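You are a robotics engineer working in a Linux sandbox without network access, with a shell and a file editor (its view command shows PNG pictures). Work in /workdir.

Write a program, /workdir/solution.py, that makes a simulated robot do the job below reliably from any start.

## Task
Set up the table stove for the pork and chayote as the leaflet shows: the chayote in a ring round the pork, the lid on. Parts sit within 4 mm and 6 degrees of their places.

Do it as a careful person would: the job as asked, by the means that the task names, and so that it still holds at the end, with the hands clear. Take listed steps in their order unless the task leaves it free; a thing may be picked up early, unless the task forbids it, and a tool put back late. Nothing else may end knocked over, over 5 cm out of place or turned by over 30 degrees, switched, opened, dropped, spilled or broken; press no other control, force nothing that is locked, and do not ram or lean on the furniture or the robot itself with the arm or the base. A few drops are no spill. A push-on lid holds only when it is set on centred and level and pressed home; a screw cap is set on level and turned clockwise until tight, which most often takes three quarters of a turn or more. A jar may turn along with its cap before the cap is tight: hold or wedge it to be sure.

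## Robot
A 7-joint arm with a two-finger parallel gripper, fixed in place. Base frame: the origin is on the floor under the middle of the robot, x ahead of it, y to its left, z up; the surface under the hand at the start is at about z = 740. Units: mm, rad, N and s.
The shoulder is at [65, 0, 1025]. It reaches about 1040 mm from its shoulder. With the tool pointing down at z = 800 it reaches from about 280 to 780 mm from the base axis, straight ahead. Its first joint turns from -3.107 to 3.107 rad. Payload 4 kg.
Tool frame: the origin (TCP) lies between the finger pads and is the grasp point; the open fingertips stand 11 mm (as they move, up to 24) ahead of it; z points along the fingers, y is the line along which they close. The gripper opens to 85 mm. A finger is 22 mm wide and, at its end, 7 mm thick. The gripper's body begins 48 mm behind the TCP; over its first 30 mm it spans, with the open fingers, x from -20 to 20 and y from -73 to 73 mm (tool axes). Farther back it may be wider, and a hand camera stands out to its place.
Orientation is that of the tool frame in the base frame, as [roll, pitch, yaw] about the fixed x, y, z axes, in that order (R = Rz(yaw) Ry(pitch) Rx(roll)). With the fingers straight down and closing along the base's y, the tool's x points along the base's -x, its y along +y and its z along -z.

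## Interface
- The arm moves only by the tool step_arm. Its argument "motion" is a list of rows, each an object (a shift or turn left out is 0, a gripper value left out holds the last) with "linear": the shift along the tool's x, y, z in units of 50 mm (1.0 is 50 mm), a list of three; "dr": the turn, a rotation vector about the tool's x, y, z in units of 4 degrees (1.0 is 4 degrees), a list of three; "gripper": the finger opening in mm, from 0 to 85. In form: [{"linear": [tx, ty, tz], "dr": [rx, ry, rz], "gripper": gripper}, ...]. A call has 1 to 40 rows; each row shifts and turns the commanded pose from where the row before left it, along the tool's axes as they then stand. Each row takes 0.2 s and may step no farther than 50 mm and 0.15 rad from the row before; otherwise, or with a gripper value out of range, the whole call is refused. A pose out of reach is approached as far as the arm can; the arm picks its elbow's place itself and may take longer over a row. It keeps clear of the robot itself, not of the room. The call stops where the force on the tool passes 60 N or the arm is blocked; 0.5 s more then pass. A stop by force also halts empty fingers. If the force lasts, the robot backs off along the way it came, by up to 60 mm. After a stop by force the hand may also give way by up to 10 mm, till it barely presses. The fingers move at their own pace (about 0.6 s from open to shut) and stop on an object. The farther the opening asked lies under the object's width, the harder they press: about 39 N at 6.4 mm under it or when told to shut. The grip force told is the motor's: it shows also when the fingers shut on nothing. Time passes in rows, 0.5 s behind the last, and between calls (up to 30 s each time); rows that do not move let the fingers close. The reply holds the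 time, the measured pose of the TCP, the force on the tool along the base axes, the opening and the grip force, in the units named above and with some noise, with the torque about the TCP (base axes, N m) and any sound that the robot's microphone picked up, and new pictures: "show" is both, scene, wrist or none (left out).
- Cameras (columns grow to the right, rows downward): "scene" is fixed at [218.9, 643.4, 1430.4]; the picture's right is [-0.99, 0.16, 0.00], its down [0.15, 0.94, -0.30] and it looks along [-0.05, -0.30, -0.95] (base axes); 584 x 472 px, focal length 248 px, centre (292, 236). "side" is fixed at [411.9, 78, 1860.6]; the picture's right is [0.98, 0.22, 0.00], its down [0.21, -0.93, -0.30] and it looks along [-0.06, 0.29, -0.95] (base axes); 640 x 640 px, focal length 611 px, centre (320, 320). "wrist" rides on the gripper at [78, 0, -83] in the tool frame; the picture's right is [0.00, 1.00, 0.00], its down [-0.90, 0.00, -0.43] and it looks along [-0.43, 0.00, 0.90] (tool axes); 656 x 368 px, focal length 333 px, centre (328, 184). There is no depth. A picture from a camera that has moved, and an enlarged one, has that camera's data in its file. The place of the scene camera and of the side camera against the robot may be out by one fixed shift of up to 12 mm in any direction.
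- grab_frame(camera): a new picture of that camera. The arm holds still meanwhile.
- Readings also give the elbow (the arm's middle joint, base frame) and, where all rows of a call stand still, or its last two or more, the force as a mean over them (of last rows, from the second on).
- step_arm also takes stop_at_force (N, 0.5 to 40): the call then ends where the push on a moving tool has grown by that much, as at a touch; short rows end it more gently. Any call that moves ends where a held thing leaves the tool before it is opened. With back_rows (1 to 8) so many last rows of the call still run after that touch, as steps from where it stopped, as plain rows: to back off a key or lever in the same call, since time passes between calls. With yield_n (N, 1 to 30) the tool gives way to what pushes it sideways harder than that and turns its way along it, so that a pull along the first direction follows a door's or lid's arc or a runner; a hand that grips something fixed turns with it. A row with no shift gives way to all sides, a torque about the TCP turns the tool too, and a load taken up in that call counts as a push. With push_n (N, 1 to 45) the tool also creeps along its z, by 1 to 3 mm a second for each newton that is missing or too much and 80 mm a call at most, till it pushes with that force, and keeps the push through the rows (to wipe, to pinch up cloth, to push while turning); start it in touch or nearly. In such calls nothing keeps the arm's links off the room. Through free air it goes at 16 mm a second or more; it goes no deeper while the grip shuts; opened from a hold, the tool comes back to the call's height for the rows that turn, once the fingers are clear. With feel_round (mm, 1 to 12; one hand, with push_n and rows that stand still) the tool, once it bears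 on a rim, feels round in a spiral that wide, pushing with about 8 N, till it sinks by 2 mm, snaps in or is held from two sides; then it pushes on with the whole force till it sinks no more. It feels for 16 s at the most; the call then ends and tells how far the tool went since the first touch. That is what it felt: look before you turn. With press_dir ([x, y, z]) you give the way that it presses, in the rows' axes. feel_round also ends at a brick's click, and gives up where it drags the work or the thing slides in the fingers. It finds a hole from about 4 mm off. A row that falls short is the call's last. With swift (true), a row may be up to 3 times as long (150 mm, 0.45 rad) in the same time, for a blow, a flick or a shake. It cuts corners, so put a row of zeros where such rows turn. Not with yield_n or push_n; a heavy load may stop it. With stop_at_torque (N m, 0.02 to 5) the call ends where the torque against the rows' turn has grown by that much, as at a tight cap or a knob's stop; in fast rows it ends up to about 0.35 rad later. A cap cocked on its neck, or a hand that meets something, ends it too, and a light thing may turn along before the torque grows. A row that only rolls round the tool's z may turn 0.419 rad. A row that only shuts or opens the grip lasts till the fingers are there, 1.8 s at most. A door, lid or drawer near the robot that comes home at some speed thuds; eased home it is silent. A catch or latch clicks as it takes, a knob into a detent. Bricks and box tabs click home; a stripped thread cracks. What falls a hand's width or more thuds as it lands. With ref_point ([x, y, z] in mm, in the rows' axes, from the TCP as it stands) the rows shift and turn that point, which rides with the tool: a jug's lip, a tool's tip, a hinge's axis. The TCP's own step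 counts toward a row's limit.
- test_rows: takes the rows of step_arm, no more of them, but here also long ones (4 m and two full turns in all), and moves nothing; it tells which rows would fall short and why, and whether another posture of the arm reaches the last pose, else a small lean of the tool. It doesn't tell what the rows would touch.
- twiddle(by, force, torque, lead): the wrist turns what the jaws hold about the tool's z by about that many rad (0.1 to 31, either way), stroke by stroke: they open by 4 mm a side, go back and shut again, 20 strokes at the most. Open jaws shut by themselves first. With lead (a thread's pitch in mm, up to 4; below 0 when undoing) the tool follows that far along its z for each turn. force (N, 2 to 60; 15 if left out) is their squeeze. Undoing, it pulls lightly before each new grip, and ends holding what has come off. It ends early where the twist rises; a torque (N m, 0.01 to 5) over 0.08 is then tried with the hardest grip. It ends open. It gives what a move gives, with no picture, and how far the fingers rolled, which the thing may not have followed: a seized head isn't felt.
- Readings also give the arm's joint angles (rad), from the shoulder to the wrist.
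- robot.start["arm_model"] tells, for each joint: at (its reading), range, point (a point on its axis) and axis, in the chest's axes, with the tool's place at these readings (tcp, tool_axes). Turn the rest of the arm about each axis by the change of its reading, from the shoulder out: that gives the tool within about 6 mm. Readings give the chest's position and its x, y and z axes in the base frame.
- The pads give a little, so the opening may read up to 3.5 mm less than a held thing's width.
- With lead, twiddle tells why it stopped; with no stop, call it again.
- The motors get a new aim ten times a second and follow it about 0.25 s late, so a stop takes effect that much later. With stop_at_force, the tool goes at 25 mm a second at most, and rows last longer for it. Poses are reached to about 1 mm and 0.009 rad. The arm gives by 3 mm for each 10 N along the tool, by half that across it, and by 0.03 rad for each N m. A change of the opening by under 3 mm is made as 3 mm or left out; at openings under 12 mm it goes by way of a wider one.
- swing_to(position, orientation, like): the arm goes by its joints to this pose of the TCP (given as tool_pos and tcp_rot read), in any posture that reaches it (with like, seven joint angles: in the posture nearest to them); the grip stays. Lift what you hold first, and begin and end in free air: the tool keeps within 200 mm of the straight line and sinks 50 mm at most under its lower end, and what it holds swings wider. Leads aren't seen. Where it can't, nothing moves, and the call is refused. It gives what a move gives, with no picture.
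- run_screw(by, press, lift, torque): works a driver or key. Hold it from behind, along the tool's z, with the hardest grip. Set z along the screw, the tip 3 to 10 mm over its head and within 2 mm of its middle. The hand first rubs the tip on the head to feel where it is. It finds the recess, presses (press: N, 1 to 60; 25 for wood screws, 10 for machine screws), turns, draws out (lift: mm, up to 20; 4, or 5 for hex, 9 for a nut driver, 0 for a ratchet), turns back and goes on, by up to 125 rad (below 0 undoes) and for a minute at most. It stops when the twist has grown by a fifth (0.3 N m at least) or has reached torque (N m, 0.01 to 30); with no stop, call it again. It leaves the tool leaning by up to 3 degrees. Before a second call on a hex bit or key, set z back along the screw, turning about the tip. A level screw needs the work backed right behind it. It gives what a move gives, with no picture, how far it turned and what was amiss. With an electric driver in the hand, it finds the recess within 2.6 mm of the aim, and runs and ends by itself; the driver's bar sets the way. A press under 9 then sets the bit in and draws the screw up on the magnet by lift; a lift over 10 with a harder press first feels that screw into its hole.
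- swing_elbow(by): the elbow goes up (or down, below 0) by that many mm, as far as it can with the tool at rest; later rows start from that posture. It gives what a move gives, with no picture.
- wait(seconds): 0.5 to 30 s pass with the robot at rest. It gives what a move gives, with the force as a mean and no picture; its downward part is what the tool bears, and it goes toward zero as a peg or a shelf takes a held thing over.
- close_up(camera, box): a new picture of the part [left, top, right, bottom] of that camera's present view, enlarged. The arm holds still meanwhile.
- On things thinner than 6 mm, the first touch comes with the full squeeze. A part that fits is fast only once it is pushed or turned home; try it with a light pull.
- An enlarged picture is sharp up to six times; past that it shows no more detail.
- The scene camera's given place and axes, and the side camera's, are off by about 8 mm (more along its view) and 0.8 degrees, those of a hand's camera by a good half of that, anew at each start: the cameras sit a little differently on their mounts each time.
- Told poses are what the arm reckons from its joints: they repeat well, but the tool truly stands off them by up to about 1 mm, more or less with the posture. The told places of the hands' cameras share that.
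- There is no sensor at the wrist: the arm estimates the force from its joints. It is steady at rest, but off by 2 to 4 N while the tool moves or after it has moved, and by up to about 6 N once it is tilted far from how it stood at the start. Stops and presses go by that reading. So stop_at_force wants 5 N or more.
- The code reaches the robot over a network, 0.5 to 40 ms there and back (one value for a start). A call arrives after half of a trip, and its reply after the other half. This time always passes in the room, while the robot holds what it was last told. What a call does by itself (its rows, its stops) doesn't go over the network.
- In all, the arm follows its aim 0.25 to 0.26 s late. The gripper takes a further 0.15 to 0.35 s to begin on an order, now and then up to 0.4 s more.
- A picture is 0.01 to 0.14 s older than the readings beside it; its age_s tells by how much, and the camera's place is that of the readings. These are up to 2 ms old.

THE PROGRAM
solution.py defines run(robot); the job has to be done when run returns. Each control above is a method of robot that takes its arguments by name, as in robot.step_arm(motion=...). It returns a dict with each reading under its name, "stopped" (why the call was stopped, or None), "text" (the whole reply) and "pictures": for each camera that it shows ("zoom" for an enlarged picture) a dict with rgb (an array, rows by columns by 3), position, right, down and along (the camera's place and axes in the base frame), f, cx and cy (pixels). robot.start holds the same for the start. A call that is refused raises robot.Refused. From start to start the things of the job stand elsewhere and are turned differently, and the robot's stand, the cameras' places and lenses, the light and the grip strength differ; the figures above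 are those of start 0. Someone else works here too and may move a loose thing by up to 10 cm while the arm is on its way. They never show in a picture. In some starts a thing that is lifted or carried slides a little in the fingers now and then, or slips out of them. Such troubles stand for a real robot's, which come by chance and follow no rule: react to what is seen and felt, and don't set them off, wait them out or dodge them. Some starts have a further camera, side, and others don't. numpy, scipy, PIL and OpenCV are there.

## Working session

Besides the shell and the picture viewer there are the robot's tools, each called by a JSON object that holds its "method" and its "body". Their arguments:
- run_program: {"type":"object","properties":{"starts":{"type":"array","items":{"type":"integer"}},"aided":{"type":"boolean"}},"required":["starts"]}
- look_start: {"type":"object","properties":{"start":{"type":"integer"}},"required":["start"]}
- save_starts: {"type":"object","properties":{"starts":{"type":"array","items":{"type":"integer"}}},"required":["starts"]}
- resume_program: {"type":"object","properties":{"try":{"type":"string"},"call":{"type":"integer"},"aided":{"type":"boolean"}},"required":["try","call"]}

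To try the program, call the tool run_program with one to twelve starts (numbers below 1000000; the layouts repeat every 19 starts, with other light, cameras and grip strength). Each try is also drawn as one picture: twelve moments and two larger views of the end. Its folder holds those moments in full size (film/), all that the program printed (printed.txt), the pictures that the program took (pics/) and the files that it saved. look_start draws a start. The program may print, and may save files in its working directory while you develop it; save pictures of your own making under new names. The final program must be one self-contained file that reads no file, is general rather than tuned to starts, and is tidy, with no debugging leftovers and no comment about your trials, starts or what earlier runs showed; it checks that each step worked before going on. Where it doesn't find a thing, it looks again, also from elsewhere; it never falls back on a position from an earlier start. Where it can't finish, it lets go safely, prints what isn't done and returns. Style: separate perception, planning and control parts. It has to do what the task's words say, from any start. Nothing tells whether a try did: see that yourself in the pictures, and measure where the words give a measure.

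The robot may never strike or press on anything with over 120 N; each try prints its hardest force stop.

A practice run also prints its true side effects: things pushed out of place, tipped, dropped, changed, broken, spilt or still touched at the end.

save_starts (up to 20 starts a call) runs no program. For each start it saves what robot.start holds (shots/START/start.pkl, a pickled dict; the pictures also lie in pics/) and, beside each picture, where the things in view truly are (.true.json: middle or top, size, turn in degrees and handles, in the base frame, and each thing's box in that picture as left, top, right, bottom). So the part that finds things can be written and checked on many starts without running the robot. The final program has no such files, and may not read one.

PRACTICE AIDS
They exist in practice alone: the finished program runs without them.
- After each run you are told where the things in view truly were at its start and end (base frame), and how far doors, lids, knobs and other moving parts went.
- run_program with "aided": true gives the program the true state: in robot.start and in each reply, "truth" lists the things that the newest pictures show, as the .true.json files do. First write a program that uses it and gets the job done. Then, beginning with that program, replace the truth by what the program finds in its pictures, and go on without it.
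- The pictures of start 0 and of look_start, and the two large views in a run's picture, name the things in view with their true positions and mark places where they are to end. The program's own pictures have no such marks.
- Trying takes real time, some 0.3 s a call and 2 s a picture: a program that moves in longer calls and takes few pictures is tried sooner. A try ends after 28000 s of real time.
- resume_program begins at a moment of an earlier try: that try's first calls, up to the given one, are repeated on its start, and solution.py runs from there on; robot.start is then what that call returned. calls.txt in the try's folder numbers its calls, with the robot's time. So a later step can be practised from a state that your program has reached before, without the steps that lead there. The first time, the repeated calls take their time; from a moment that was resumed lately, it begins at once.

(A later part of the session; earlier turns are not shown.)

```bash
cd /workdir; cat dev/src/3_perception.py
```

```text
# ======================================================================================
# Perception
# ======================================================================================

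FAR, NEAR = (9, 6, 4, 2.5, 1.5, 1), (3, 2, 1.2, 0.8)    # how far edges are sought, pass by pass
LEVEL = (20, 20, 10, 1e-3, 1e-3, 20)                    # spread of a fit that must not tilt
SLIDE = (20, 20, 1e-3, 1e-3, 1e-3, 20)                  # and of one that keeps its height, too


@dataclass(eq=False)
class Thing:
    kind: Kind
    pose: np.ndarray
    placed: bool = False
    failed_grasps: list = field(default_factory=list)

    @property
    def origin(self):
        return self.pose[:3, 3]

    @property
    def corners(self):
        return apply(self.pose, self.kind.body.corners)

    @property
    def middle(self):
        corners = self.corners
        return (corners.min(0) + corners.max(0)) / 2

    @property
    def alternatives(self):
        """Its pose, and those that it may be mistaken for."""
        return [self.pose] + [self.pose @ change for change in self.kind.lookalikes]

    def update(self, pose):
        """Takes a new measurement; grasps that failed get a new chance if it has moved."""
        if apart(self.pose, pose)[0] > 4:
            self.failed_grasps.clear()
        self.pose = pose

    def distance(self, points):
        return self.kind.body.distance(apply(inv(self.pose), points))

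    def hides(self, points, eye):
        back = inv(self.pose)
        return self.kind.body.hides(apply(back, points), apply(back, eye), 0)


@dataclass
class Calibration:
    """What the readings do not tell: the camera's seat, the joints' zeros, the colour cast."""
    seat: np.ndarray = field(default_factory=lambda: shift(*CAMERA[:3, :3].T @ CAMERA[:3, 3]))
    zeros: np.ndarray = field(default_factory=lambda: np.zeros(5))
    gains: np.ndarray = field(default_factory=lambda: np.ones(3))

    @property
    def deviation(self):
        return np.r_[step_between(Calibration().seat, self.seat), self.zeros]

    def adjust(self, step):
        deviation = self.deviation + step
        self.seat, self.zeros = nudged(Calibration().seat, deviation[:6]), deviation[6:]

    def balance(self, views):
        """Takes the commonest of the greyish colours for grey."""
        pixels = np.vstack([view.rgb[::4, ::4].reshape(-1, 3) for view in views])
        logs = np.log(pixels[(pixels.min(1) > 70) & (pixels.max(1) < 245)].astype(float))
        tints, cast = logs - logs.mean(1, keepdims=True), np.zeros(3)
        for radius in (0.2, 0.14, 0.1, 0.07):
            greyish = tints[norm(tints - cast, axis=1) < radius]
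            cast = np.median(greyish, axis=0) if len(greyish) else cast
        self.gains = np.exp(cast.min() - cast)


class View:
    """A picture of the hand camera, with the hand as it stood."""

    def __init__(self, picture, told_tool, hinges, gap, calibration):
        self.rgb, self.calibration = np.asarray(picture["rgb"]), calibration
        self.fingers = fingers(round(np.clip(gap, 0, 85)))
        axes = np.array([picture["right"], picture["down"], picture["along"]]).T
        self.anchor = frame(Rotation.from_matrix(axes).as_matrix(), told_tool[:3, 3])
        self.camera_levers = levers(self.anchor @ calibration.seat, hinges)
        self.told_tool, self.tool_levers = told_tool, levers(told_tool, hinges)
        self.focal, self.centre = picture["f"], np.array([picture["cx"], picture["cy"]]) - 0.5
        self.size = np.array(self.rgb.shape[1::-1])
        self._blurred = {}

    @property
    def tool(self):
        return nudged(self.told_tool, self.tool_levers @ self.calibration.zeros)

    @property
    def camera(self):
        told = self.anchor @ self.calibration.seat
        return nudged(told, self.camera_levers @ self.calibration.zeros)

    @property
    def eye(self):
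        return self.camera[:3, 3]

    def project(self, points):
        local = apply(inv(self.camera), points)
        return local[..., :2] / np.maximum(local[..., 2:], 1) * self.focal + self.centre

    def scale(self, point):
        """Pixels per mm at the point."""
        return self.focal / max(30, apply(inv(self.camera), point)[2])

    def frames(self, points):
        pixels = self.project(points)
        return ((pixels > 3) & (pixels < self.size - 4)).all(-1)

    def sees(self, points, things=()):
        seen = self.frames(points)
        screens = [(self.fingers, self.tool, 2.0)] + [(t.kind.body, t.pose, 0.5) for t in things]
        for body, pose, margin in screens:
            if seen.any():
                back = inv(pose)
                seen[seen] = ~body.hides(apply(back, points[seen]), apply(back, self.eye), margin)
        return seen

    def lab(self, blur):
        if blur not in self._blurred:
            balanced = (self.rgb * self.calibration.gains / 255).astype(np.float32)
            lab = cv2.cvtColor(balanced, cv2.COLOR_RGB2Lab)
            self._blurred[blur] = cv2.GaussianBlur(lab, (0, 0), blur)
        return self._blurred[blur]

    def likeness(self, colour):
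        """0 to 1 for each pixel."""
        light, a, b = np.moveaxis(self.lab(0.8), 2, 0)
        off = abs(wrapped(np.degrees(np.arctan2(b, a)) - colour.hue))
        strength = np.hypot(a, b) / (light + 16) / colour.strength
        return ramp(off, colour.leeway + 4, colour.leeway - 4) * ramp(strength, 0.75, 1.25)

    @cached_property
    def unobstructed(self):
        mask = np.ones(self.rgb.shape[:2], np.float32)
        for hull in self.fingers.hulls:
            pixels = self.project(apply(self.tool, hull.points)).astype(np.int32)
            cv2.fillConvexPoly(mask, cv2.convexHull(pixels), 0)
        return cv2.erode(mask, np.ones((11, 11)), borderType=cv2.BORDER_CONSTANT, borderValue=0)


def sample(image, pixels, border=cv2.BORDER_REPLICATE):
    return cv2.remap(image, pixels.astype(np.float32), None, cv2.INTER_LINEAR, borderMode=border)


class EdgeMatch:
    """For each visible piece of a part's outline, the likeliest edge near it in one view."""

    def __init__(self, view, points, spans, pose, reach):
        self.view, self.points = view, points
        pixels = view.project(apply(pose, points))
        along = view.project(apply(pose, points + spans)) - pixels
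        self.scale = view.scale(apply(pose, points.mean(0)))
        self.lengths = norm(along, axis=1) / self.scale
        along /= norm(along, axis=1, keepdims=True) + 1e-9
        self.normals = along[:, ::-1] * (-1, 1)

        window = max(2.0, reach * self.scale)
        blur = 0.8 if window < 7 else 1.6 if window < 18 else 3.2
        stride = blur / 1.6
        offsets = stride * np.arange(-int(2 * window / stride) - 2, int(2 * window / stride) + 3)
        across = pixels[:, None] + self.normals[:, None] * offsets[:, None]
        profiles = np.mean([sample(view.lab(blur), across + along[:, None] * blur * k)
                            for k in (-3, -1, 1, 3)], axis=0) * (0.6, 1, 1)
        slopes = norm(profiles[:, 2:] - profiles[:, :-2], axis=2)
        before, at, after, offsets = slopes[:, :-2], slopes[:, 1:-1], slopes[:, 2:], offsets[2:-2]
        is_peak = (at > before) & (at >= after)
        merit = is_peak * np.sqrt(at) * np.exp(-0.5 * (offsets / window) ** 2)
        best = np.arange(len(points)), merit.argmax(1)
        bend = np.minimum(before[best] - 2 * at[best] + after[best], -1e-6)
        between = np.clip((before[best] - after[best]) / (2 * bend), -1, 1)
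        found = offsets[best[1]] + stride * between
        self.edges = pixels + self.normals * found[:, None]
        self.trust = ramp(at[best], 0.5, 2.5) * (merit[best] > 0)

    def misses(self, pose):
        pixels = self.view.project(apply(pose, self.points))
        return ((pixels - self.edges) * self.normals).sum(1) / self.scale

    def jacobian(self, pose):
        """How the misses change with a step of the part, and with one of the calibration."""
        relative = inv(self.view.camera) @ pose
        local = apply(relative, self.points)
        pull = np.c_[self.normals, -(self.normals * local[:, :2]).sum(1) / local[:, 2]]
        pull *= self.view.focal / self.scale / local[:, 2:]
        own = pull @ relative[:3, :3]
        camera = -np.c_[pull, np.radians(np.cross(local, pull))]
        zeros = camera @ self.view.camera_levers
        return np.c_[own, np.radians(np.cross(self.points, own)), camera, zeros]

    def found_length(self, pose):
        tolerance = max(0.6, 1.0 / self.scale)
        return self.lengths @ (self.trust * ramp(abs(self.misses(pose)) / tolerance, 1.5, 0.5))


def match_edges(kind, pose, views, reach, others):
    others = [thing for thing in others if thing.distance(pose[:3, 3]) < 170]
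    matches = []
    for view in views:
        eye = apply(inv(pose), view.eye)
        points, spans = kind.outline.facing(eye)
        seen = view.sees(apply(pose, points), others)
        seen[seen] = ~kind.body.hides(points[seen], eye, -0.6)
        if seen.sum() >= 6:
            matches.append(EdgeMatch(view, points[seen], spans[seen], pose, reach))
    return matches


def normal_equations(matches, pose, reach):
    """Robust least squares for a step of the part (first six) and of the calibration."""
    normal, slope = np.zeros((17, 17)), np.zeros(17)
    for match in matches:
        misses, jacobian = match.misses(pose), match.jacobian(pose)
        noise = max(0.4 * reach, 0.5 / match.scale)
        weights = match.trust * match.lengths / 10 / (noise ** 2 + misses ** 2)
        normal += jacobian.T * weights @ jacobian
        slope += jacobian.T @ (weights * misses)
    return normal, slope


def fit(kind, guess, views, reaches=NEAR, others=(), spread=(20, 20, 10, 8, 8, 20)):
    """Moves the part's outline onto the views' edges; returns the pose and the share found.

    The spread tells how far the guess may be off, along and about each of the part's axes.
    """
    firmness = np.array(spread, float) ** -2
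    if kind.spin_axis is not None:
        firmness[3 + kind.spin_axis] = 1e6
    pose, matches = guess, []
    for reach in reaches:
        matches = match_edges(kind, pose, views, reach, others)
        for _ in range(4):
            normal, slope = normal_equations(matches, pose, reach)
            slope = slope[:6] + firmness * step_between(guess, pose)
            pose = nudged(pose, -np.linalg.solve(normal[:6, :6] + np.diag(firmness), slope))
    visible = sum(match.lengths.sum() for match in matches)
    return pose, sum(match.found_length(pose) for match in matches) / (visible + 10)


def calibrate(things, views, reaches):
    """Fits the views' calibration together with the poses of the things."""
    calibration, firmness = views[0].calibration, np.repeat((6, 0.8, 0.12), (3, 3, 5)) ** -2
    for reach in reaches:
        matches = [match_edges(t.kind, t.pose, views, reach, set(things) - {t}) for t in things]
        for _ in range(4):
            total, pull, responses = np.diag(firmness), firmness * calibration.deviation, []
            for thing, found in zip(things, matches):
                normal, slope = normal_equations(found, thing.pose, reach)
                tipping = 1e8 if tilt(thing.pose) < 0.1 else 0.02
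                give = inv(normal[:6, :6] + np.diag([0.01, 0.01, 0.05, tipping, tipping, 0.01]))
                responses.append((give @ slope[:6], give @ normal[:6, 6:]))
                total += normal[6:, 6:] - normal[6:, :6] @ give @ normal[:6, 6:]
                pull += slope[6:] - normal[6:, :6] @ give @ slope[:6]
            step = -np.linalg.solve(total, pull)
            calibration.adjust(step)
            for thing, (own, coupled) in zip(things, responses):
                thing.pose = nudged(thing.pose, -own - coupled @ step)


def colour_share(kind, pose, views):
    """How much of the part shows its colour; 1 for a part that has none of its own."""
    if kind.colour is None:
        return 1.0
    points = apply(pose, 0.6 * kind.body.corners if kind.soft else kind.paint)
    shares = [sample(view.likeness(kind.colour), view.project(points[seen])[None])[0]
              for view in views for seen in [view.sees(points)] if seen.any()]
    return np.concatenate(shares).mean() if shares else 0.0


class TopView:
    """The views laid onto a level plane."""
    CELL = 3.0

    def __init__(self, views, middle, radius, height):
        steps = np.arange(-radius, radius, self.CELL)
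        x, y = np.meshgrid(middle[0] + steps, middle[1] + steps)
        self.points = np.dstack([x, y, np.full(x.shape, height)])
        self.views, self.pixels = views, [view.project(self.points) for view in views]
        self.weights = []
        for view, pixels in zip(views, self.pixels):
            steepness = (view.eye[2] - height) / norm(self.points - view.eye, axis=2)
            shown = sample(view.unobstructed, pixels, cv2.BORDER_CONSTANT)
            self.weights.append(shown * steepness ** 8)

    def _blend(self, maps):
        total = sum(weight * image for weight, image in zip(self.weights, maps))
        return total / (sum(self.weights) + 1e-3)

    def likeness(self, colour):
        return self._blend([sample(view.likeness(colour), pixels)
                            for view, pixels in zip(self.views, self.pixels)]).astype(np.float32)

    def edges(self):
        """Edges as complex numbers whose angle is twice their normal's."""
        maps = []
        for view, pixels in zip(self.views, self.pixels):
            dy, dx = np.gradient(sample(view.lab(0.8), pixels), axis=(0, 1))
            maps.append(((dx + 1j * dy) ** 2).sum(2) / ((dx ** 2 + dy ** 2).sum(2) + 16))
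        return self._blend(maps)


def peaks(score, spacing, count):
    """Indices of the highest local maxima."""
    rows, columns = np.nonzero((score == ndimage.maximum_filter(score, spacing)) & (score > 0.05))
    order = np.argsort(-score[rows, columns])[:count]
    return list(zip(rows[order], columns[order]))


def rough_poses(kind, views, middle, radius, floor):
    """Where the part's outline and colour, as seen from above, agree best with the views."""
    lift = floor - kind.bottom(np.eye(4))
    top = TopView(views, middle, radius, lift + kind.face)
    eye = np.array([0, 0, 3000.0])
    points, spans = kind.outline.facing(eye)
    seen = ~kind.body.hides(points, eye, -0.6)
    points, along = points[seen], spans[seen, 0] + 1j * spans[seen, 1]
    normals = -along ** 2 / (abs(along) + 1e-9) / abs(along).sum()
    edges = top.edges()
    likeness = top.likeness(kind.colour) if kind.colour else None
    half = int(1.3 * norm(points[:, :2], axis=1).max() / top.CELL) + 4

    def agreement(image, spots, weights, yaw):
        kernel = np.zeros((2 * half + 1, 2 * half + 1), np.float32)
        x, y, _ = np.round(apply(turn(z=yaw), spots) / top.CELL).astype(int).T + half
        np.add.at(kernel, (y, x), weights)
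        return cv2.filter2D(image.astype(np.float32), -1, cv2.GaussianBlur(kernel, (0, 0), 0.8),
                            borderType=cv2.BORDER_CONSTANT)

    best, best_yaw = np.zeros(edges.shape), np.zeros(edges.shape)
    for yaw in np.arange(0, kind.period, 4):
        turned = normals * np.exp(2j * np.radians(yaw))
        score = (agreement(edges.real, points, turned.real, yaw)
                 + agreement(edges.imag, points, turned.imag, yaw))
        if kind.colour:
            weights = np.r_[np.full(len(kind.paint), 0.6 / len(kind.paint)),
                            np.full(len(points), -0.4 / len(points))]
            score += agreement(likeness, np.vstack([kind.paint, 1.3 * points]), weights, yaw)
        best_yaw[score > best], best = yaw, np.maximum(best, score)
    return [upright(*top.points[cell][:2], lift, best_yaw[cell]) for cell in peaks(best, 15, 6)]


def poses_near(kind, pose, views):
    """Rough poses that are a short slide from the given one."""
    radius = norm(kind.body.corners, axis=1).max() + 50
    found = rough_poses(kind, views, pose[:3, 3], radius, kind.bottom(pose))
    return [other for other in found if norm(other[:2, 3] - pose[:2, 3]) < 40]


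def best_fit(kind, guesses, views, others, plausible=lambda pose, share: True):
    best, best_rank = (None, 0.0), 0.0
    for guess in guesses:
        pose, share = fit(kind, guess, views, FAR, others)
        coloured = colour_share(kind, pose, views)
        if coloured > 0.25 and share * (1 + coloured) > best_rank and plausible(pose, share):
            best, best_rank = (pose, share), share * (1 + coloured)
    return best


def levelled(kind, pose, share, views, others):
    """The fit of the part lying level, if that explains the views about as well."""
    if tilt(pose) < 14:
        guess = upright(*pose[:3, 3], heading(pose[:, 0]))
        level, level_share = fit(kind, guess, views, NEAR, others, LEVEL)
        if level_share > share - (0.07 if kind.soft else 0.02):
            return level, max(share, level_share)
    return pose, share


def is_free(kind, pose, others):
    """Whether the part could lie there beside the other things."""
    core = apply(pose, 0.6 * kind.cloud[::40] + 0.4 * kind.cloud.mean(0))
    return all((thing.distance(core) < -2).mean() < 0.15 for thing in others)


def find_part(kind, views, middle, radius, floors, seat, others):
    """A rough pose of a rigid part that lies free or near its seat on the stove, or None."""
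    def plausible(pose, share):
        if is_free(kind, pose, others):
            return share > 0.75 * kind.fair_fit
        return share > kind.fair_fit and apart(pose, seat)[0] < 50

    guesses = [seat] + poses_near(kind, seat, views)
    for floor in floors:
        guesses += rough_poses(kind, views, middle, radius, floor)
    return best_fit(kind, guesses, views, others, plausible)[0]


def rocked(kind, pose, views, others):
    """The fit near the pose; tipping the part frees an outline that has caught a foreign edge."""
    face = shift(z=kind.face)
    best, best_share = fit(kind, pose, views, NEAR, others)
    for tip in circle(6, 0, sides=4):
        other, share = fit(kind, pose @ face @ turn(*tip) @ inv(face), views, NEAR, others)
        if share > best_share + 0.08:
            best, best_share = other, share
    return best, best_share


def measure_part(thing, views, others):
    """The pose of a rigid part by close views of where it was, or None."""
    kind = thing.kind
    fresh = poses_near(kind, thing.pose, views)[:1]
    pose, _ = best_fit(kind, thing.alternatives + fresh, views, others)
    if pose is None:
        return None
    pose, share = levelled(kind, *rocked(kind, pose, views, others), views, others)
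    return pose if share > kind.fair_fit else None


def glimpse(thing, view, others):
    """The pose of a part at the fingers by one view, or None if it is not about where expected."""
    def merit(found):
        return found[1] - np.dot(apart(found[0], thing.pose), (0.015, 0.012))

    slides = [(0, 0, 0), (0, 0, -5), (0, 0, -10), 5 * view.tool[:3, 0], -5 * view.tool[:3, 0]]
    tries = [(thing.pose, (1.5, 1, 0.8)), (thing.pose, (5, 3) + NEAR)]
    tries += [(shift(*slide) @ thing.pose, (3,) + NEAR) for slide in slides]
    pose, share = max((fit(thing.kind, guess, [view], reaches, others, (3, 3, 2, 3, 3, 6))
                       for guess, reaches in tries), key=merit)
    return pose if share > 0.6 * thing.kind.fair_fit else None


def food_spots(kind, views, middle, radius, floor):
    """Middles of the patches that have a food's colour and about its size."""
    top = TopView(views, middle, radius, floor + 12)
    likeness = top.likeness(kind.colour)
    score = cv2.GaussianBlur(likeness, (0, 0), 3) - cv2.GaussianBlur(likeness, (0, 0), 14)
    return [top.points[cell] for cell in peaks(score, 9, 24) if score[cell] > 0.3]


class Silhouettes:
    """A food's patches of colour in close views, as maps of the distance from their borders."""

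    def __init__(self, kind, views, middle):
        self.kind, self.views, self.maps = kind, views, []
        for view in views:
            mask = (view.likeness(kind.colour) > 0.5).astype(np.uint8)
            mask = cv2.morphologyEx(mask, cv2.MORPH_CLOSE, np.ones((5, 5)))
            holes, _ = ndimage.label(mask == 0)
            mask[np.bincount(holes.ravel())[holes] < 120 * view.scale(middle) ** 2] = 1
            mask = cv2.morphologyEx(mask, cv2.MORPH_OPEN, np.ones((5, 5)))
            distance = (cv2.distanceTransform(1 - mask, cv2.DIST_L2, 5)
                        - cv2.distanceTransform(mask, cv2.DIST_L2, 5))
            distance = cv2.GaussianBlur(np.clip(distance, -200, 200), (0, 0), 1.5)
            dy, dx = np.gradient(distance)
            self.maps.append(np.dstack([distance / np.float32(view.scale(middle)), dx, dy]))

    def settle(self, rotations, origin):
        """Fits a piece from each of many orientations at once; returns the poses, best first."""
        origins = np.tile(origin, (len(rotations), 1))
        directions = circle(1, 0, sides=14)[:, :2]
        for softness in (8, 6, 4, 3, 2, 2, 1.5, 1.5):
            corners = self.kind.body.corners @ rotations.transpose(0, 2, 1)
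            normal, slope = np.diag([1, 1, 1, 60 * softness, 60 * softness, 30 * softness]), 0
            cost = length = 0
            for view, distances in zip(self.views, self.maps):
                outermost = (view.project(corners + origins[:, None]) @ directions.T).argmax(1)
                a = np.take_along_axis(corners, outermost[..., None], 1)
                sides = np.roll(a, 1, axis=1) - a
                rim = np.concatenate([a + t * sides for t in (0.1, 0.5, 0.9)], axis=1)
                lengths = np.tile(norm(sides @ view.camera[:3, :2], axis=2), 3)
                found = sample(distances, view.project(rim + origins[:, None]))
                misses, pull = found[..., 0], found[..., 1:] @ view.camera[:3, :2].T
                jacobian = np.concatenate([pull, np.cross(rim, pull)], axis=2)
                weights = lengths / (1 + (misses / softness) ** 2)
                weighted = (jacobian * weights[..., None]).transpose(0, 2, 1)
                normal, slope = normal + weighted @ jacobian, slope + weighted @ misses[..., None]
                cost, length = cost + (weights * misses ** 2).sum(1), length + lengths.sum(1)
            steps = -np.linalg.solve(normal, slope)[..., 0]
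            origins = origins + steps[:, :3]
            rotations = Rotation.from_rotvec(steps[:, 3:]).as_matrix() @ rotations
        return [frame(rotations[k], origins[k]) for k in np.argsort(cost / length)]


def distinct(poses, count):
    kept = []
    for pose in poses:
        if len(kept) < count and all(apart(pose, other)[1] > 12 for other in kept):
            kept.append(pose)
    return kept


LEVEL_TURNS = np.array([turn(z=yaw)[:3, :3] for yaw in range(0, 360, 15)])
ALL_TURNS = Rotation.random(500, random_state=0).as_matrix()


def find_food(kind, views, spot, others):
    """The pose of the piece at the spot, however it lies, and the share of its outline found."""
    silhouettes = Silhouettes(kind, views, spot)
    pose, share = None, 0.0
    for turns, count in ((LEVEL_TURNS, 4), (ALL_TURNS, 8)):
        for guess in distinct(silhouettes.settle(turns, spot), count):
            candidate, found = fit(kind, guess, views, NEAR, others)
            candidate, found = levelled(kind, candidate, found, views, others)
            found *= ramp(colour_share(kind, candidate, views), 0.3, 0.6)
            found -= 0.06 * tilt(candidate) / 180
            if found > share and is_free(kind, candidate, others):
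                pose, share = candidate, found
        if share > 0.78 and tilt(pose) < 5:
            break
    return pose, share


def measure_food(piece, views, others):
    """The pose of a piece by close views, or None; it is sought afresh if it fits badly."""
    kind = piece.kind
    pose, share = levelled(kind, *fit(kind, piece.pose, views, NEAR, others), views, others)
    if share < 0.72:
        fresh, fresh_share = find_food(kind, views, piece.origin, others)
        if fresh_share > (share + 0.1 * piece.placed if share > kind.fair_fit else share):
            pose, share = fresh, fresh_share
    return pose if share > kind.fair_fit and colour_share(kind, pose, views) > 0.4 else None
```

```bash
cd /workdir; cat dev/src/4_planning.py
```

```text
# ======================================================================================
# Planning
# ======================================================================================

OVERHEAD = TABLE + 290      # the tool clears everything on the table at this height
APPROACH = 55.0             # length of the last, straight stretch to a part
SQUEEZE = 4.3               # how far under its width food is gripped


def wrist(tool):
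    """The wrist's place, from the shoulder."""
    return apply(tool, (0, 0, -HAND_LENGTH)) - SHOULDER


def lean_and_yaw(tool):
    """Splits the tool's orientation into a lean (a level rotation vector) and a yaw."""
    axis = np.array([tool[1, 2], -tool[0, 2], 0])
    lean = axis / max(norm(axis), 1e-9) * (180 - tilt(tool))
    return lean, heading((turn(*-lean) @ tool)[:, 0])


def wrist_twist(tool):
    return wrapped(lean_and_yaw(tool)[1] - heading(wrist(tool)))


def posture(tool, swivel=0.0):
    """The joint angles for the pose, with the elbow that far to the right of straight up."""
    def twist_bend_twist(link):
        first, bend = heading(link[:, 2]), tilt(link)
        return first, bend, heading((inv(turn(z=first) @ turn(y=bend)) @ link)[:, 0])

    reach = wrist(tool)
    cosine = (reach @ reach - UPPER_ARM ** 2 - FOREARM ** 2) / (2 * UPPER_ARM * FOREARM)
    bend = np.arccos(np.clip(cosine, -1, 1))
    rise = np.arctan2(FOREARM * np.sin(bend), UPPER_ARM + FOREARM * np.cos(bend))
    shoulder, elbow = np.degrees([np.arctan2(norm(reach[:2]), reach[2]) - rise, bend])
    upper_arm = turn(*swivel * reach / norm(reach)) @ turn(z=heading(reach)) @ turn(y=shoulder)
    first = twist_bend_twist(upper_arm) if swivel else (heading(reach), shoulder, 0)
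    last = twist_bend_twist(inv(upper_arm @ turn(y=elbow)) @ tool @ turn(z=180))
    return np.array([*first, elbow, *last]) * (1, 1, -1, 1, -1, 1, -1)


def strain(tool):
    """0 for an easy pose, more towards the arm's limits, infinite beyond them."""
    reach = norm(wrist(tool))
    if not 256 < reach < 727 or norm(wrist(tool)[:2]) < 180:
        return np.inf
    joints, twist = posture(tool), wrist_twist(tool)
    twist = max(abs(twist), abs(twist + wrapped(joints[6] - twist)))
    if twist > 167 + 20 * ramp(reach, 720, 620) or joints[5] > 112:
        return np.inf
    return (3 * ramp(reach, 705, 727) + 2 * ramp(reach, 285, 256) + 4 * ramp(twist, 140, 185)
            + 3 * ramp(abs(joints[4]), 60, 120) + twist / 400)


def way(start, end, pace, swivel, twist=0.0):
    """Poses along the straight line, turning the way round that keeps the last joint in range."""
    (lean0, yaw0), (lean1, _) = lean_and_yaw(start), lean_and_yaw(end)
    twist0 = twist + wrapped(wrist_twist(start) - twist)
    yaw = wrist_twist(end) - twist0
    yaw = wrapped(yaw) if abs(wrapped(yaw)) < 25 and abs(twist0 + wrapped(yaw)) < 192 else yaw
    yaw += wrapped(heading(wrist(end)) - heading(wrist(start)))
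    line = end[:3, 3] - start[:3, 3]
    n = int(np.ceil(max(1, norm(line) / pace, (abs(yaw) + norm(lean1 - lean0)) / swivel)))
    return [shift(*start[:3, 3] + t * line) @ turn(*lean0 + t * (lean1 - lean0))
            @ turn(z=yaw0 + t * yaw) @ DOWN for t in np.arange(1, n + 1) / n]


def raised(tool, height):
    """The pose at that height or above, drawn in towards the robot as far as its reach asks."""
    tool = shift(z=max(0.0, height - tool[2, 3])) @ tool
    reach = wrist(tool)
    level = norm(reach[:2])
    excess = max(0.0, level - np.sqrt(724 ** 2 - reach[2] ** 2))
    return shift(*-excess * reach[:2] / level) @ tool


def viewpoint(target, beyond, left, yaw=0.0, height=OVERHEAD):
    """The tool's pose for a view of the target, as near as the arm allows to the one asked.

    The camera stands beyond and left of the target by those angles, as seen from the robot.
    """
    outward = turn(z=heading(target - SHOULDER))
    for change in sorted(range(-48, 49, 4), key=abs):
        lean = outward @ turn(-left, beyond + change)
        tool = lean @ turn(z=yaw) @ DOWN @ turn(y=17)
        offset = apply(tool, CAMERA[:3, 3])
        distance = (height + offset[2] - target[2]) / lean[2, 2]
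        tool = shift(*target + distance * lean[:3, 2] - offset) @ tool
        if strain(tool) < 3:
            return tool
    return None


class Scene:
    """What is known to be on the table."""

    def __init__(self):
        self.things = []
        self.level_spots = []       # where parts lay level before they were taken

    def all(self, *kinds):
        return [thing for thing in self.things if thing.kind in kinds]

    def others(self, thing):
        return [other for other in self.things if other is not thing]

    def lacks(self, kind):
        return len(self.all(kind)) < len(dict(STEPS)[kind])

    @property
    def stove(self):
        return self.all(STOVE)[0]

    @property
    def table(self):
        return self.stove.origin[2]

    @property
    def hob(self):
        """The middle of the pan's floor, once the pan is in its place."""
        return apply(self.stove.pose, (HOB, 0, PAN_FLOOR))

    def vacate(self, kind, pose):
        """Notes the spot that a part was taken from, if it lay level on a board."""
        board = self.table + BOARD
        level = tilt(pose) < 1 and abs(kind.bottom(pose) - board) < 2.5
        if level and kind not in (CARTRIDGE, COVER):
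            self.level_spots.append(np.r_[pose[:2, 3], board])

    def obstacles(self, thing):
        """Points on all other things, and on a slope behind the stove that shields the leaflet."""
        slope = [(x, 105 + 0.45 * z, min(z, 255))
                 for x in range(-270, 271, 12) for z in range(0, 520, 12)]
        return np.vstack([apply(self.stove.pose, slope)]
                         + [apply(other.pose, other.kind.cloud) for other in self.others(thing)])

    def in_the_way(self, thing, goal):
        """Loose things that lie where the part is to go."""
        points = apply(goal, thing.kind.cloud[::3])
        return [other for other in self.others(thing)
                if (other.kind.soft or not other.placed) and other.distance(points).min() < -0.5]

    def is_bare(self, thing):
        """Whether most of the part shows from above."""
        hidden = [other.hides(thing.corners, thing.origin + (0, 0, 1000))
                  for other in self.others(thing) if other.kind is not STOVE]
        return np.any(hidden, axis=0).mean() < 0.3

    def could_lie_at(self, spot):
        x, y, z = apply(inv(self.stove.pose), spot)
        borne = z < 40 or any(thing.distance(spot) < 30 for thing in self.things)
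        return borne and (y < 150 or abs(x) > 330) and norm(spot[:2] - SHOULDER[:2]) < 900


@dataclass(eq=False)
class Grasp:
    pose: np.ndarray    # the tool in the part's frame
    width: float
    opening: float
    closing: float
    cost: float

    @property
    def spot(self):
        """The middle of where the pads touch, in the part's frame."""
        return apply(self.pose, (0, 0, fingertip(self.width) - 8))

    @property
    def release(self):
        return self.width + (5.5 if self.width > 20 else 10)


def rigid_grasps(seats, width, openings, pitches=(0, 6, 12, 18, 25, 33)):
    """Each seat is a cost and a frame at the fingertips, with y along the closing line."""
    grasps = []
    for (cost, seat), flip, pitch in product(seats, (0, 180), {*pitches, *-np.array(pitches)}):
        corner_dip = 11 * np.sin(np.radians(abs(pitch)))
        tips = seat @ upright(0, 0, corner_dip, flip) @ DOWN @ turn(y=pitch)
        pose = tips @ shift(z=-fingertip(width))
        looks_away = pose[:3, 0] @ seat[:3, 3] > 30
        grasps += [Grasp(pose, width, opening, 0, cost + abs(pitch) / 8 + 2 * k + looks_away)
                   for k, opening in enumerate(openings)]
    return grasps


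def food_grasps(kind, middle, closings, depths):
    """Grasps from all round; each closing line is a cost, a yaw and a roll."""
    skin, grasps = kind.body.surface(0.8), []
    for (cost, yaw, roll), flip, pitch, (k, depth) in product(
            closings, (0, 180), (-7, 7, *range(-165, 181, 15)), enumerate(depths)):
        seat = upright(*middle, yaw) @ turn(x=roll) @ turn(z=flip)
        tips = seat @ DOWN @ turn(y=pitch) @ shift(z=depth)
        x, y, z = apply(inv(tips), skin).T
        between = y[(abs(x) < 11) & (z < 0)]
        width = np.ptp(between)
        pose = tips @ shift(0, between.min() + width / 2, -fingertip(width))
        closing = width - SQUEEZE - 0.4 * ramp(abs(pitch), 7, 30)
        awkward = cost + min(abs(pitch), 60) / 8 + k
        grasps += [Grasp(pose, width, width + spare, closing, awkward + tight)
                   for spare, tight in ((11, 0), (6, 1.5))]
    return grasps


@lru_cache(maxsize=None)
def grasps_of(kind):
    if kind is CARTRIDGE:
        seats = [(abs(y - 12) / 8 + abs(roll) / 10, turn(y=roll) @ upright(0, y, -2.5, 90))
                 for y in (12, -2, 28) for roll in (0, -3, 3, -8, 8, -15, 15, -30, 30)]
        return rigid_grasps(seats, 66.6, (85, 75))
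    if kind is COVER:
        by_sides = rigid_grasps([(0, upright(19, 0, 52.5, 90))], 14, (38,))
        by_ends = rigid_grasps([(5, upright(19, 0, 52.5))], 50, (70,))
        return by_sides + [grasp for grasp in by_ends if grasp.pose[0, 0] > 0]  # camera outside
    if kind is SUPPORT:
        seats = [(0, turn(z=a) @ shift(53, 0, 18)) for a in range(45, 360, 90)]
        return rigid_grasps(seats, 5.8, (28,))
    if kind is BURNER:
        seats = [(z / 3, upright(0, 0, z, a)) for z in (3, 6) for a in range(0, 180, 20)]
        return rigid_grasps(seats, 55, (72, 63))
    if kind is LID:
        return rigid_grasps([(0, upright(0, 0, 35, a)) for a in range(0, 180, 20)], 35.5, (55,))
    if kind is PAN:
        seats = [(abs(a) / 25, turn(z=a) @ shift(0, -105.6, 34) @ turn(x=9))
                 for a in range(-171, 180, 18) if abs(a) > 20]
        grasps = rigid_grasps(seats, 3.5, (26,))
        for grasp in grasps:
            grasp.cost += 2 * (grasp.pose[1, 0] > 0)        # the camera would miss the handle
        return grasps
    if kind is CHAYOTE:
        closings = [(0, -4.2, -5), (0.2, -4.2, 0), (5, 91.3, 0)]
        return food_grasps(kind, (-1, 0, -2), closings, (2.5, -1))
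    return food_grasps(kind, (0, 0, 0), [(0, 95.5, 0), (3, 0, 0)], (5, 2, -1))


@dataclass
class Plan:
    thing: Thing
    grasp: Grasp
    goals: list
    take: np.ndarray    # the tool at the part
    put: np.ndarray     # the tool at the goal
    retreat: float      # how far the hand comes and goes along its fingers at the part
    cost: float

    @property
    def is_hop(self):
        """A cover that is only a little off its seat stays low over the bay."""
        return self.thing.kind is COVER and np.less(apart(self.take, self.put), (45, 12)).all()


def corridor(tool, length):
    """How a held part leaves a place: straight up, then back along the fingers."""
    lifted = shift(z=22) @ tool
    return [lifted, raised(lifted @ shift(z=22 - length), 0)]


def threshold(scene, thing, tool, length):
    """The corridor's outer end; that of the cover lies beyond the pan that overhangs it."""
    end = corridor(tool, length)[-1]
    if thing.kind is COVER and any(norm(pan.origin - scene.hob) < 50 for pan in scene.all(PAN)):
        outward = tool[:2, 3] - scene.hob[:2]
        end = raised(shift(*outward * max(0.0, 210 / norm(outward) - 1)) @ end, 0)
    return end


def hand_corners(gap):
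    return np.vstack([fingers(round(gap)).corners, PALM.corners])


def hand_bottom(tool, gap):
    return apply(tool, hand_corners(gap))[:, 2].min()


def crowding(poses, gap, obstacles, least_room=0.3):
    """0 if the hand has room at all the poses, more where it is tight, infinite if it collides."""
    room = np.inf
    for pose in poses:
        local = apply(inv(pose), obstacles)
        local = local[(abs(local[:, 0]) < 125) & (abs(local[:, 1]) < 90) & (local[:, 2] < 35)]
        room = min(room, fingers(round(gap)).distance(local).min(initial=room),
                   PALM.distance(local[local[:, 2] < -45]).min(initial=np.inf) - 4)
        if room < least_room:
            return np.inf
    return 8 * max(0.0, 1 - room / 5) ** 2


def taking_cost(scene, thing, grasp, obstacles):
    """The cost of reaching the part with a grasp, and the length of the straight way in."""
    take = thing.pose @ grasp.pose
    lowest = min(hand_bottom(take, grasp.width), hand_bottom(take, grasp.opening))
    if lowest < min(thing.kind.bottom(thing.pose), scene.table + BOARD) + 1.5:
        return np.inf, APPROACH
    cost = 6 * ramp(lowest, scene.table + BOARD + 2, scene.table + BOARD - 3)
    for failed in thing.failed_grasps:
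        cost += 8 * ramp(apart(grasp.pose, failed.pose)[1], 50, 0)
    for retreat in (APPROACH, 3 * APPROACH):
        way_in = [take @ shift(z=-back) for back in np.linspace(0, retreat, 5)]
        if strain(way_in[-1]) == np.inf:
            break
        above = [raised(way_in[-1], way_in[-1][2, 3] + up) for up in (35, 70, 110)]
        tight = crowding(way_in + corridor(take, retreat) + above, grasp.opening, obstacles)
        if tight < np.inf:
            return cost + tight, retreat
    return np.inf, APPROACH


def leaning_cost(tool):
    lean = 180 - tilt(tool)
    return lean / 10 if lean < 58 else np.inf


def working_strain(tool):
    return max(strain(tool), strain(tool @ shift(z=-APPROACH)))


def putting_cost(put, grasp, obstacles, least_room=0.3):
    poses = [put @ shift(z=-back) for back in (0, 12, 30, APPROACH)] + corridor(put, APPROACH)
    return crowding(poses, grasp.release, obstacles, least_room)


def nearby(points, pose):
    return points[norm(points[:, :2] - pose[:2, 3], axis=1) < 330]


def plan_transfer(scene, thing, goals):
    """The cheapest way to bring the part to one of the goals, each a cost and a pose; or None."""
    obstacles, options = scene.obstacles(thing), []
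    for grasp in grasps_of(thing.kind):
        take = thing.pose @ grasp.pose
        if leaning_cost(take) < np.inf and (cost := working_strain(take)) < np.inf:
            cost += grasp.cost + leaning_cost(take)
            options += [(cost + extra + leaning_cost(goal @ grasp.pose), grasp, goal)
                        for extra, goal in goals]
    around, takings, best = nearby(obstacles, thing.pose), {}, None
    for cost, grasp, goal in sorted(options, key=lambda option: option[0]):
        limit = best.cost if best else np.inf
        if cost >= limit:
            break
        if grasp not in takings:
            takings[grasp] = taking_cost(scene, thing, grasp, around)
        taking, retreat = takings[grasp]
        cost, put = cost + taking, goal @ grasp.pose
        if cost < limit and hand_bottom(put, grasp.width) > thing.kind.bottom(goal) + 1:
            cost += working_strain(put)
            if cost < limit:
                cost += putting_cost(put, grasp, nearby(obstacles, goal))
            if cost < limit:
                best = Plan(thing, grasp, goals, thing.pose @ grasp.pose, put, retreat, cost)
    return best


def settled_hold(kind, grasp, gripped, seen):
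    """How the part will sit in the hand once it rests.

    The pads centre and align it, and a rigid part's sag across them springs back; of the other
    changes that the camera sees, those count that stand out of its noise.
    """
    gripped = shift(y=-apply(gripped, grasp.spot)[1]) @ gripped
    pads = shift(*apply(gripped, grasp.spot))
    change = step_between(pads, seen @ inv(gripped) @ pads)
    noise = np.array((0.6, 0.6, 0.6, 3, 1, 4) if kind.soft else (0.6, 3, 0.6, 6, 0.4, 0.6))
    return nudged(pads, change * ramp(abs(change), noise, 2 * noise)) @ inv(pads) @ gripped


def plan_put(scene, thing, hold, grasp, goals, planned):
    """The tool's pose near the planned one for the part as it really sits in the hand; or None."""
    obstacles, best, least = nearby(scene.obstacles(thing), planned), None, np.inf
    for cost, goal in goals:
        put = goal @ inv(hold)
        angle = apart(put, planned)[1]
        if angle < 30:
            cost += leaning_cost(put) + working_strain(put) + angle / 20
            if cost < least:
                cost += putting_cost(put, grasp, obstacles, -1.5)
            if cost < least:
                best, least = put, cost
    return best


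def carrying_way(scene, thing, hold, start, end):
    """Up, across and down, just high enough for the hand and its load to clear everything."""
    def cells(points):
        return tuple(np.clip(points[:, :2] / 10 + 150, 0, 299).astype(int).T)

    obstacles, heights = scene.obstacles(thing), np.full((300, 300), scene.table + 2 * BOARD)
    np.maximum.at(heights, cells(obstacles), obstacles[:, 2])
    heights = ndimage.maximum_filter(heights, 5) + 20
    load = np.vstack([apply(hold, thing.kind.cloud[::15]), hand_corners(85)])
    lowest = max(start[2, 3], end[2, 3])
    for height in np.arange(lowest, max(lowest, OVERHEAD) + 70, 12):
        ends = raised(start, height), raised(end, height)
        swept = np.vstack([apply(pose, load) for pose in way(*ends, 25, 6, wrist_twist(start))])
        if (swept[:, 2] > heights[cells(swept)]).all():
            break
    return [*ends, end]


def equivalent_goals(kind, goal):
    """Ways to set a part down that end at the goal: turned if it is symmetric, leaning if food.

    A leaning piece rights itself about a point under its middle as it is let go.
    """
    if kind.soft:
        pivot, floor = shift(z=0.45 * kind.bottom(np.eye(4))), kind.bottom(goal)
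        leans = product((0, -3, -6, -7.5, -9, -12, 3, 6), (0, -4, 4, -8, 8))
        return [(abs(x) / 3 + abs(y) / 2,
                 kind.resting(goal @ pivot @ turn(x, y) @ inv(pivot), floor)) for x, y in leans]
    if kind.spin_axis == 1:
        return [(abs(roll) / 3, goal @ turn(y=roll)) for roll in (0, -15, 15, -30, 30)]
    return [(0, goal @ turn(z=yaw)) for yaw in np.arange(0, 360, max(kind.period, 15))]


def staging_spots(scene, thing):
    """Free, level spots within easy reach."""
    others, extent = scene.others(thing), norm(thing.kind.body.corners, axis=1).max()

    def room(spot):
        return min(other.distance(spot + (0, 0, z)) for other in others for z in (10, 150)) - extent

    def merit(spot):
        return min(room(spot), 70) - abs(norm(spot[:2] - SHOULDER[:2]) - 450) / 20

    spots = sorted((spot for spot in scene.level_spots if room(spot) > 15), key=merit)[-3:]
    if not thing.kind.soft and not thing.placed:
        spots.append(np.r_[thing.origin[:2], thing.origin[2] + thing.kind.bottom(np.eye(4))])
    return spots


def staging_goals(scene, thing):
    """Poses from which the part is easier to take: elsewhere, turned, or more upright."""
    kind, yaws = thing.kind, range(-180, 180, 30)
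    if kind is PAN:
        return [(abs(yaw) / 8, scene.stove.pose @ PAN_PLACE @ turn(z=yaw))
                for yaw in range(-45, 136, 15) if abs(yaw) > 15]
    goals = []
    for spot, yaw in product(staging_spots(scene, thing), yaws):
        turns = [(0, turn(z=yaw))]
        if kind.soft and tilt(thing.pose) > 60:
            turns += [(roll / 4, turn(z=yaw) @ turn(x=sign * roll)) for roll in (20, 40, 90)
                      for sign in (-1, 1) if roll < tilt(thing.pose) - 30]
            turns.append((25, turn(z=yaw) @ frame(thing.pose[:3, :3], 0)))
        for cost, orientation in turns:
            pose = kind.resting(shift(*spot) @ orientation, spot[2] + 1)
            outward = apply(turn(z=-heading(spot - SHOULDER)), pose[:3, 2])[0]
            if np.greater(apart(pose, thing.pose), (30, 45)).any():
                goals.append((cost + 6 * abs(outward), pose))
    return goals


def misfit(thing, goal):
    """Distance and angle of a part from its goal, leaving out what its symmetry hides.

    A part that rests in its place has the right height, so 2 mm are put down to the camera.
    """
    kind, change = thing.kind, inv(goal) @ thing.pose
    if kind.spin_axis is not None:
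        angle = np.degrees(np.arccos(min(1, change[kind.spin_axis, kind.spin_axis])))
    else:
        angle = min(apart(change, turn(z=yaw))[1] for yaw in np.arange(0, 360, kind.period))
    x, y, z = thing.origin - goal[:3, 3]
    return norm([x, y, 1.6 * max(0.0, abs(z) - 2)]), angle
```

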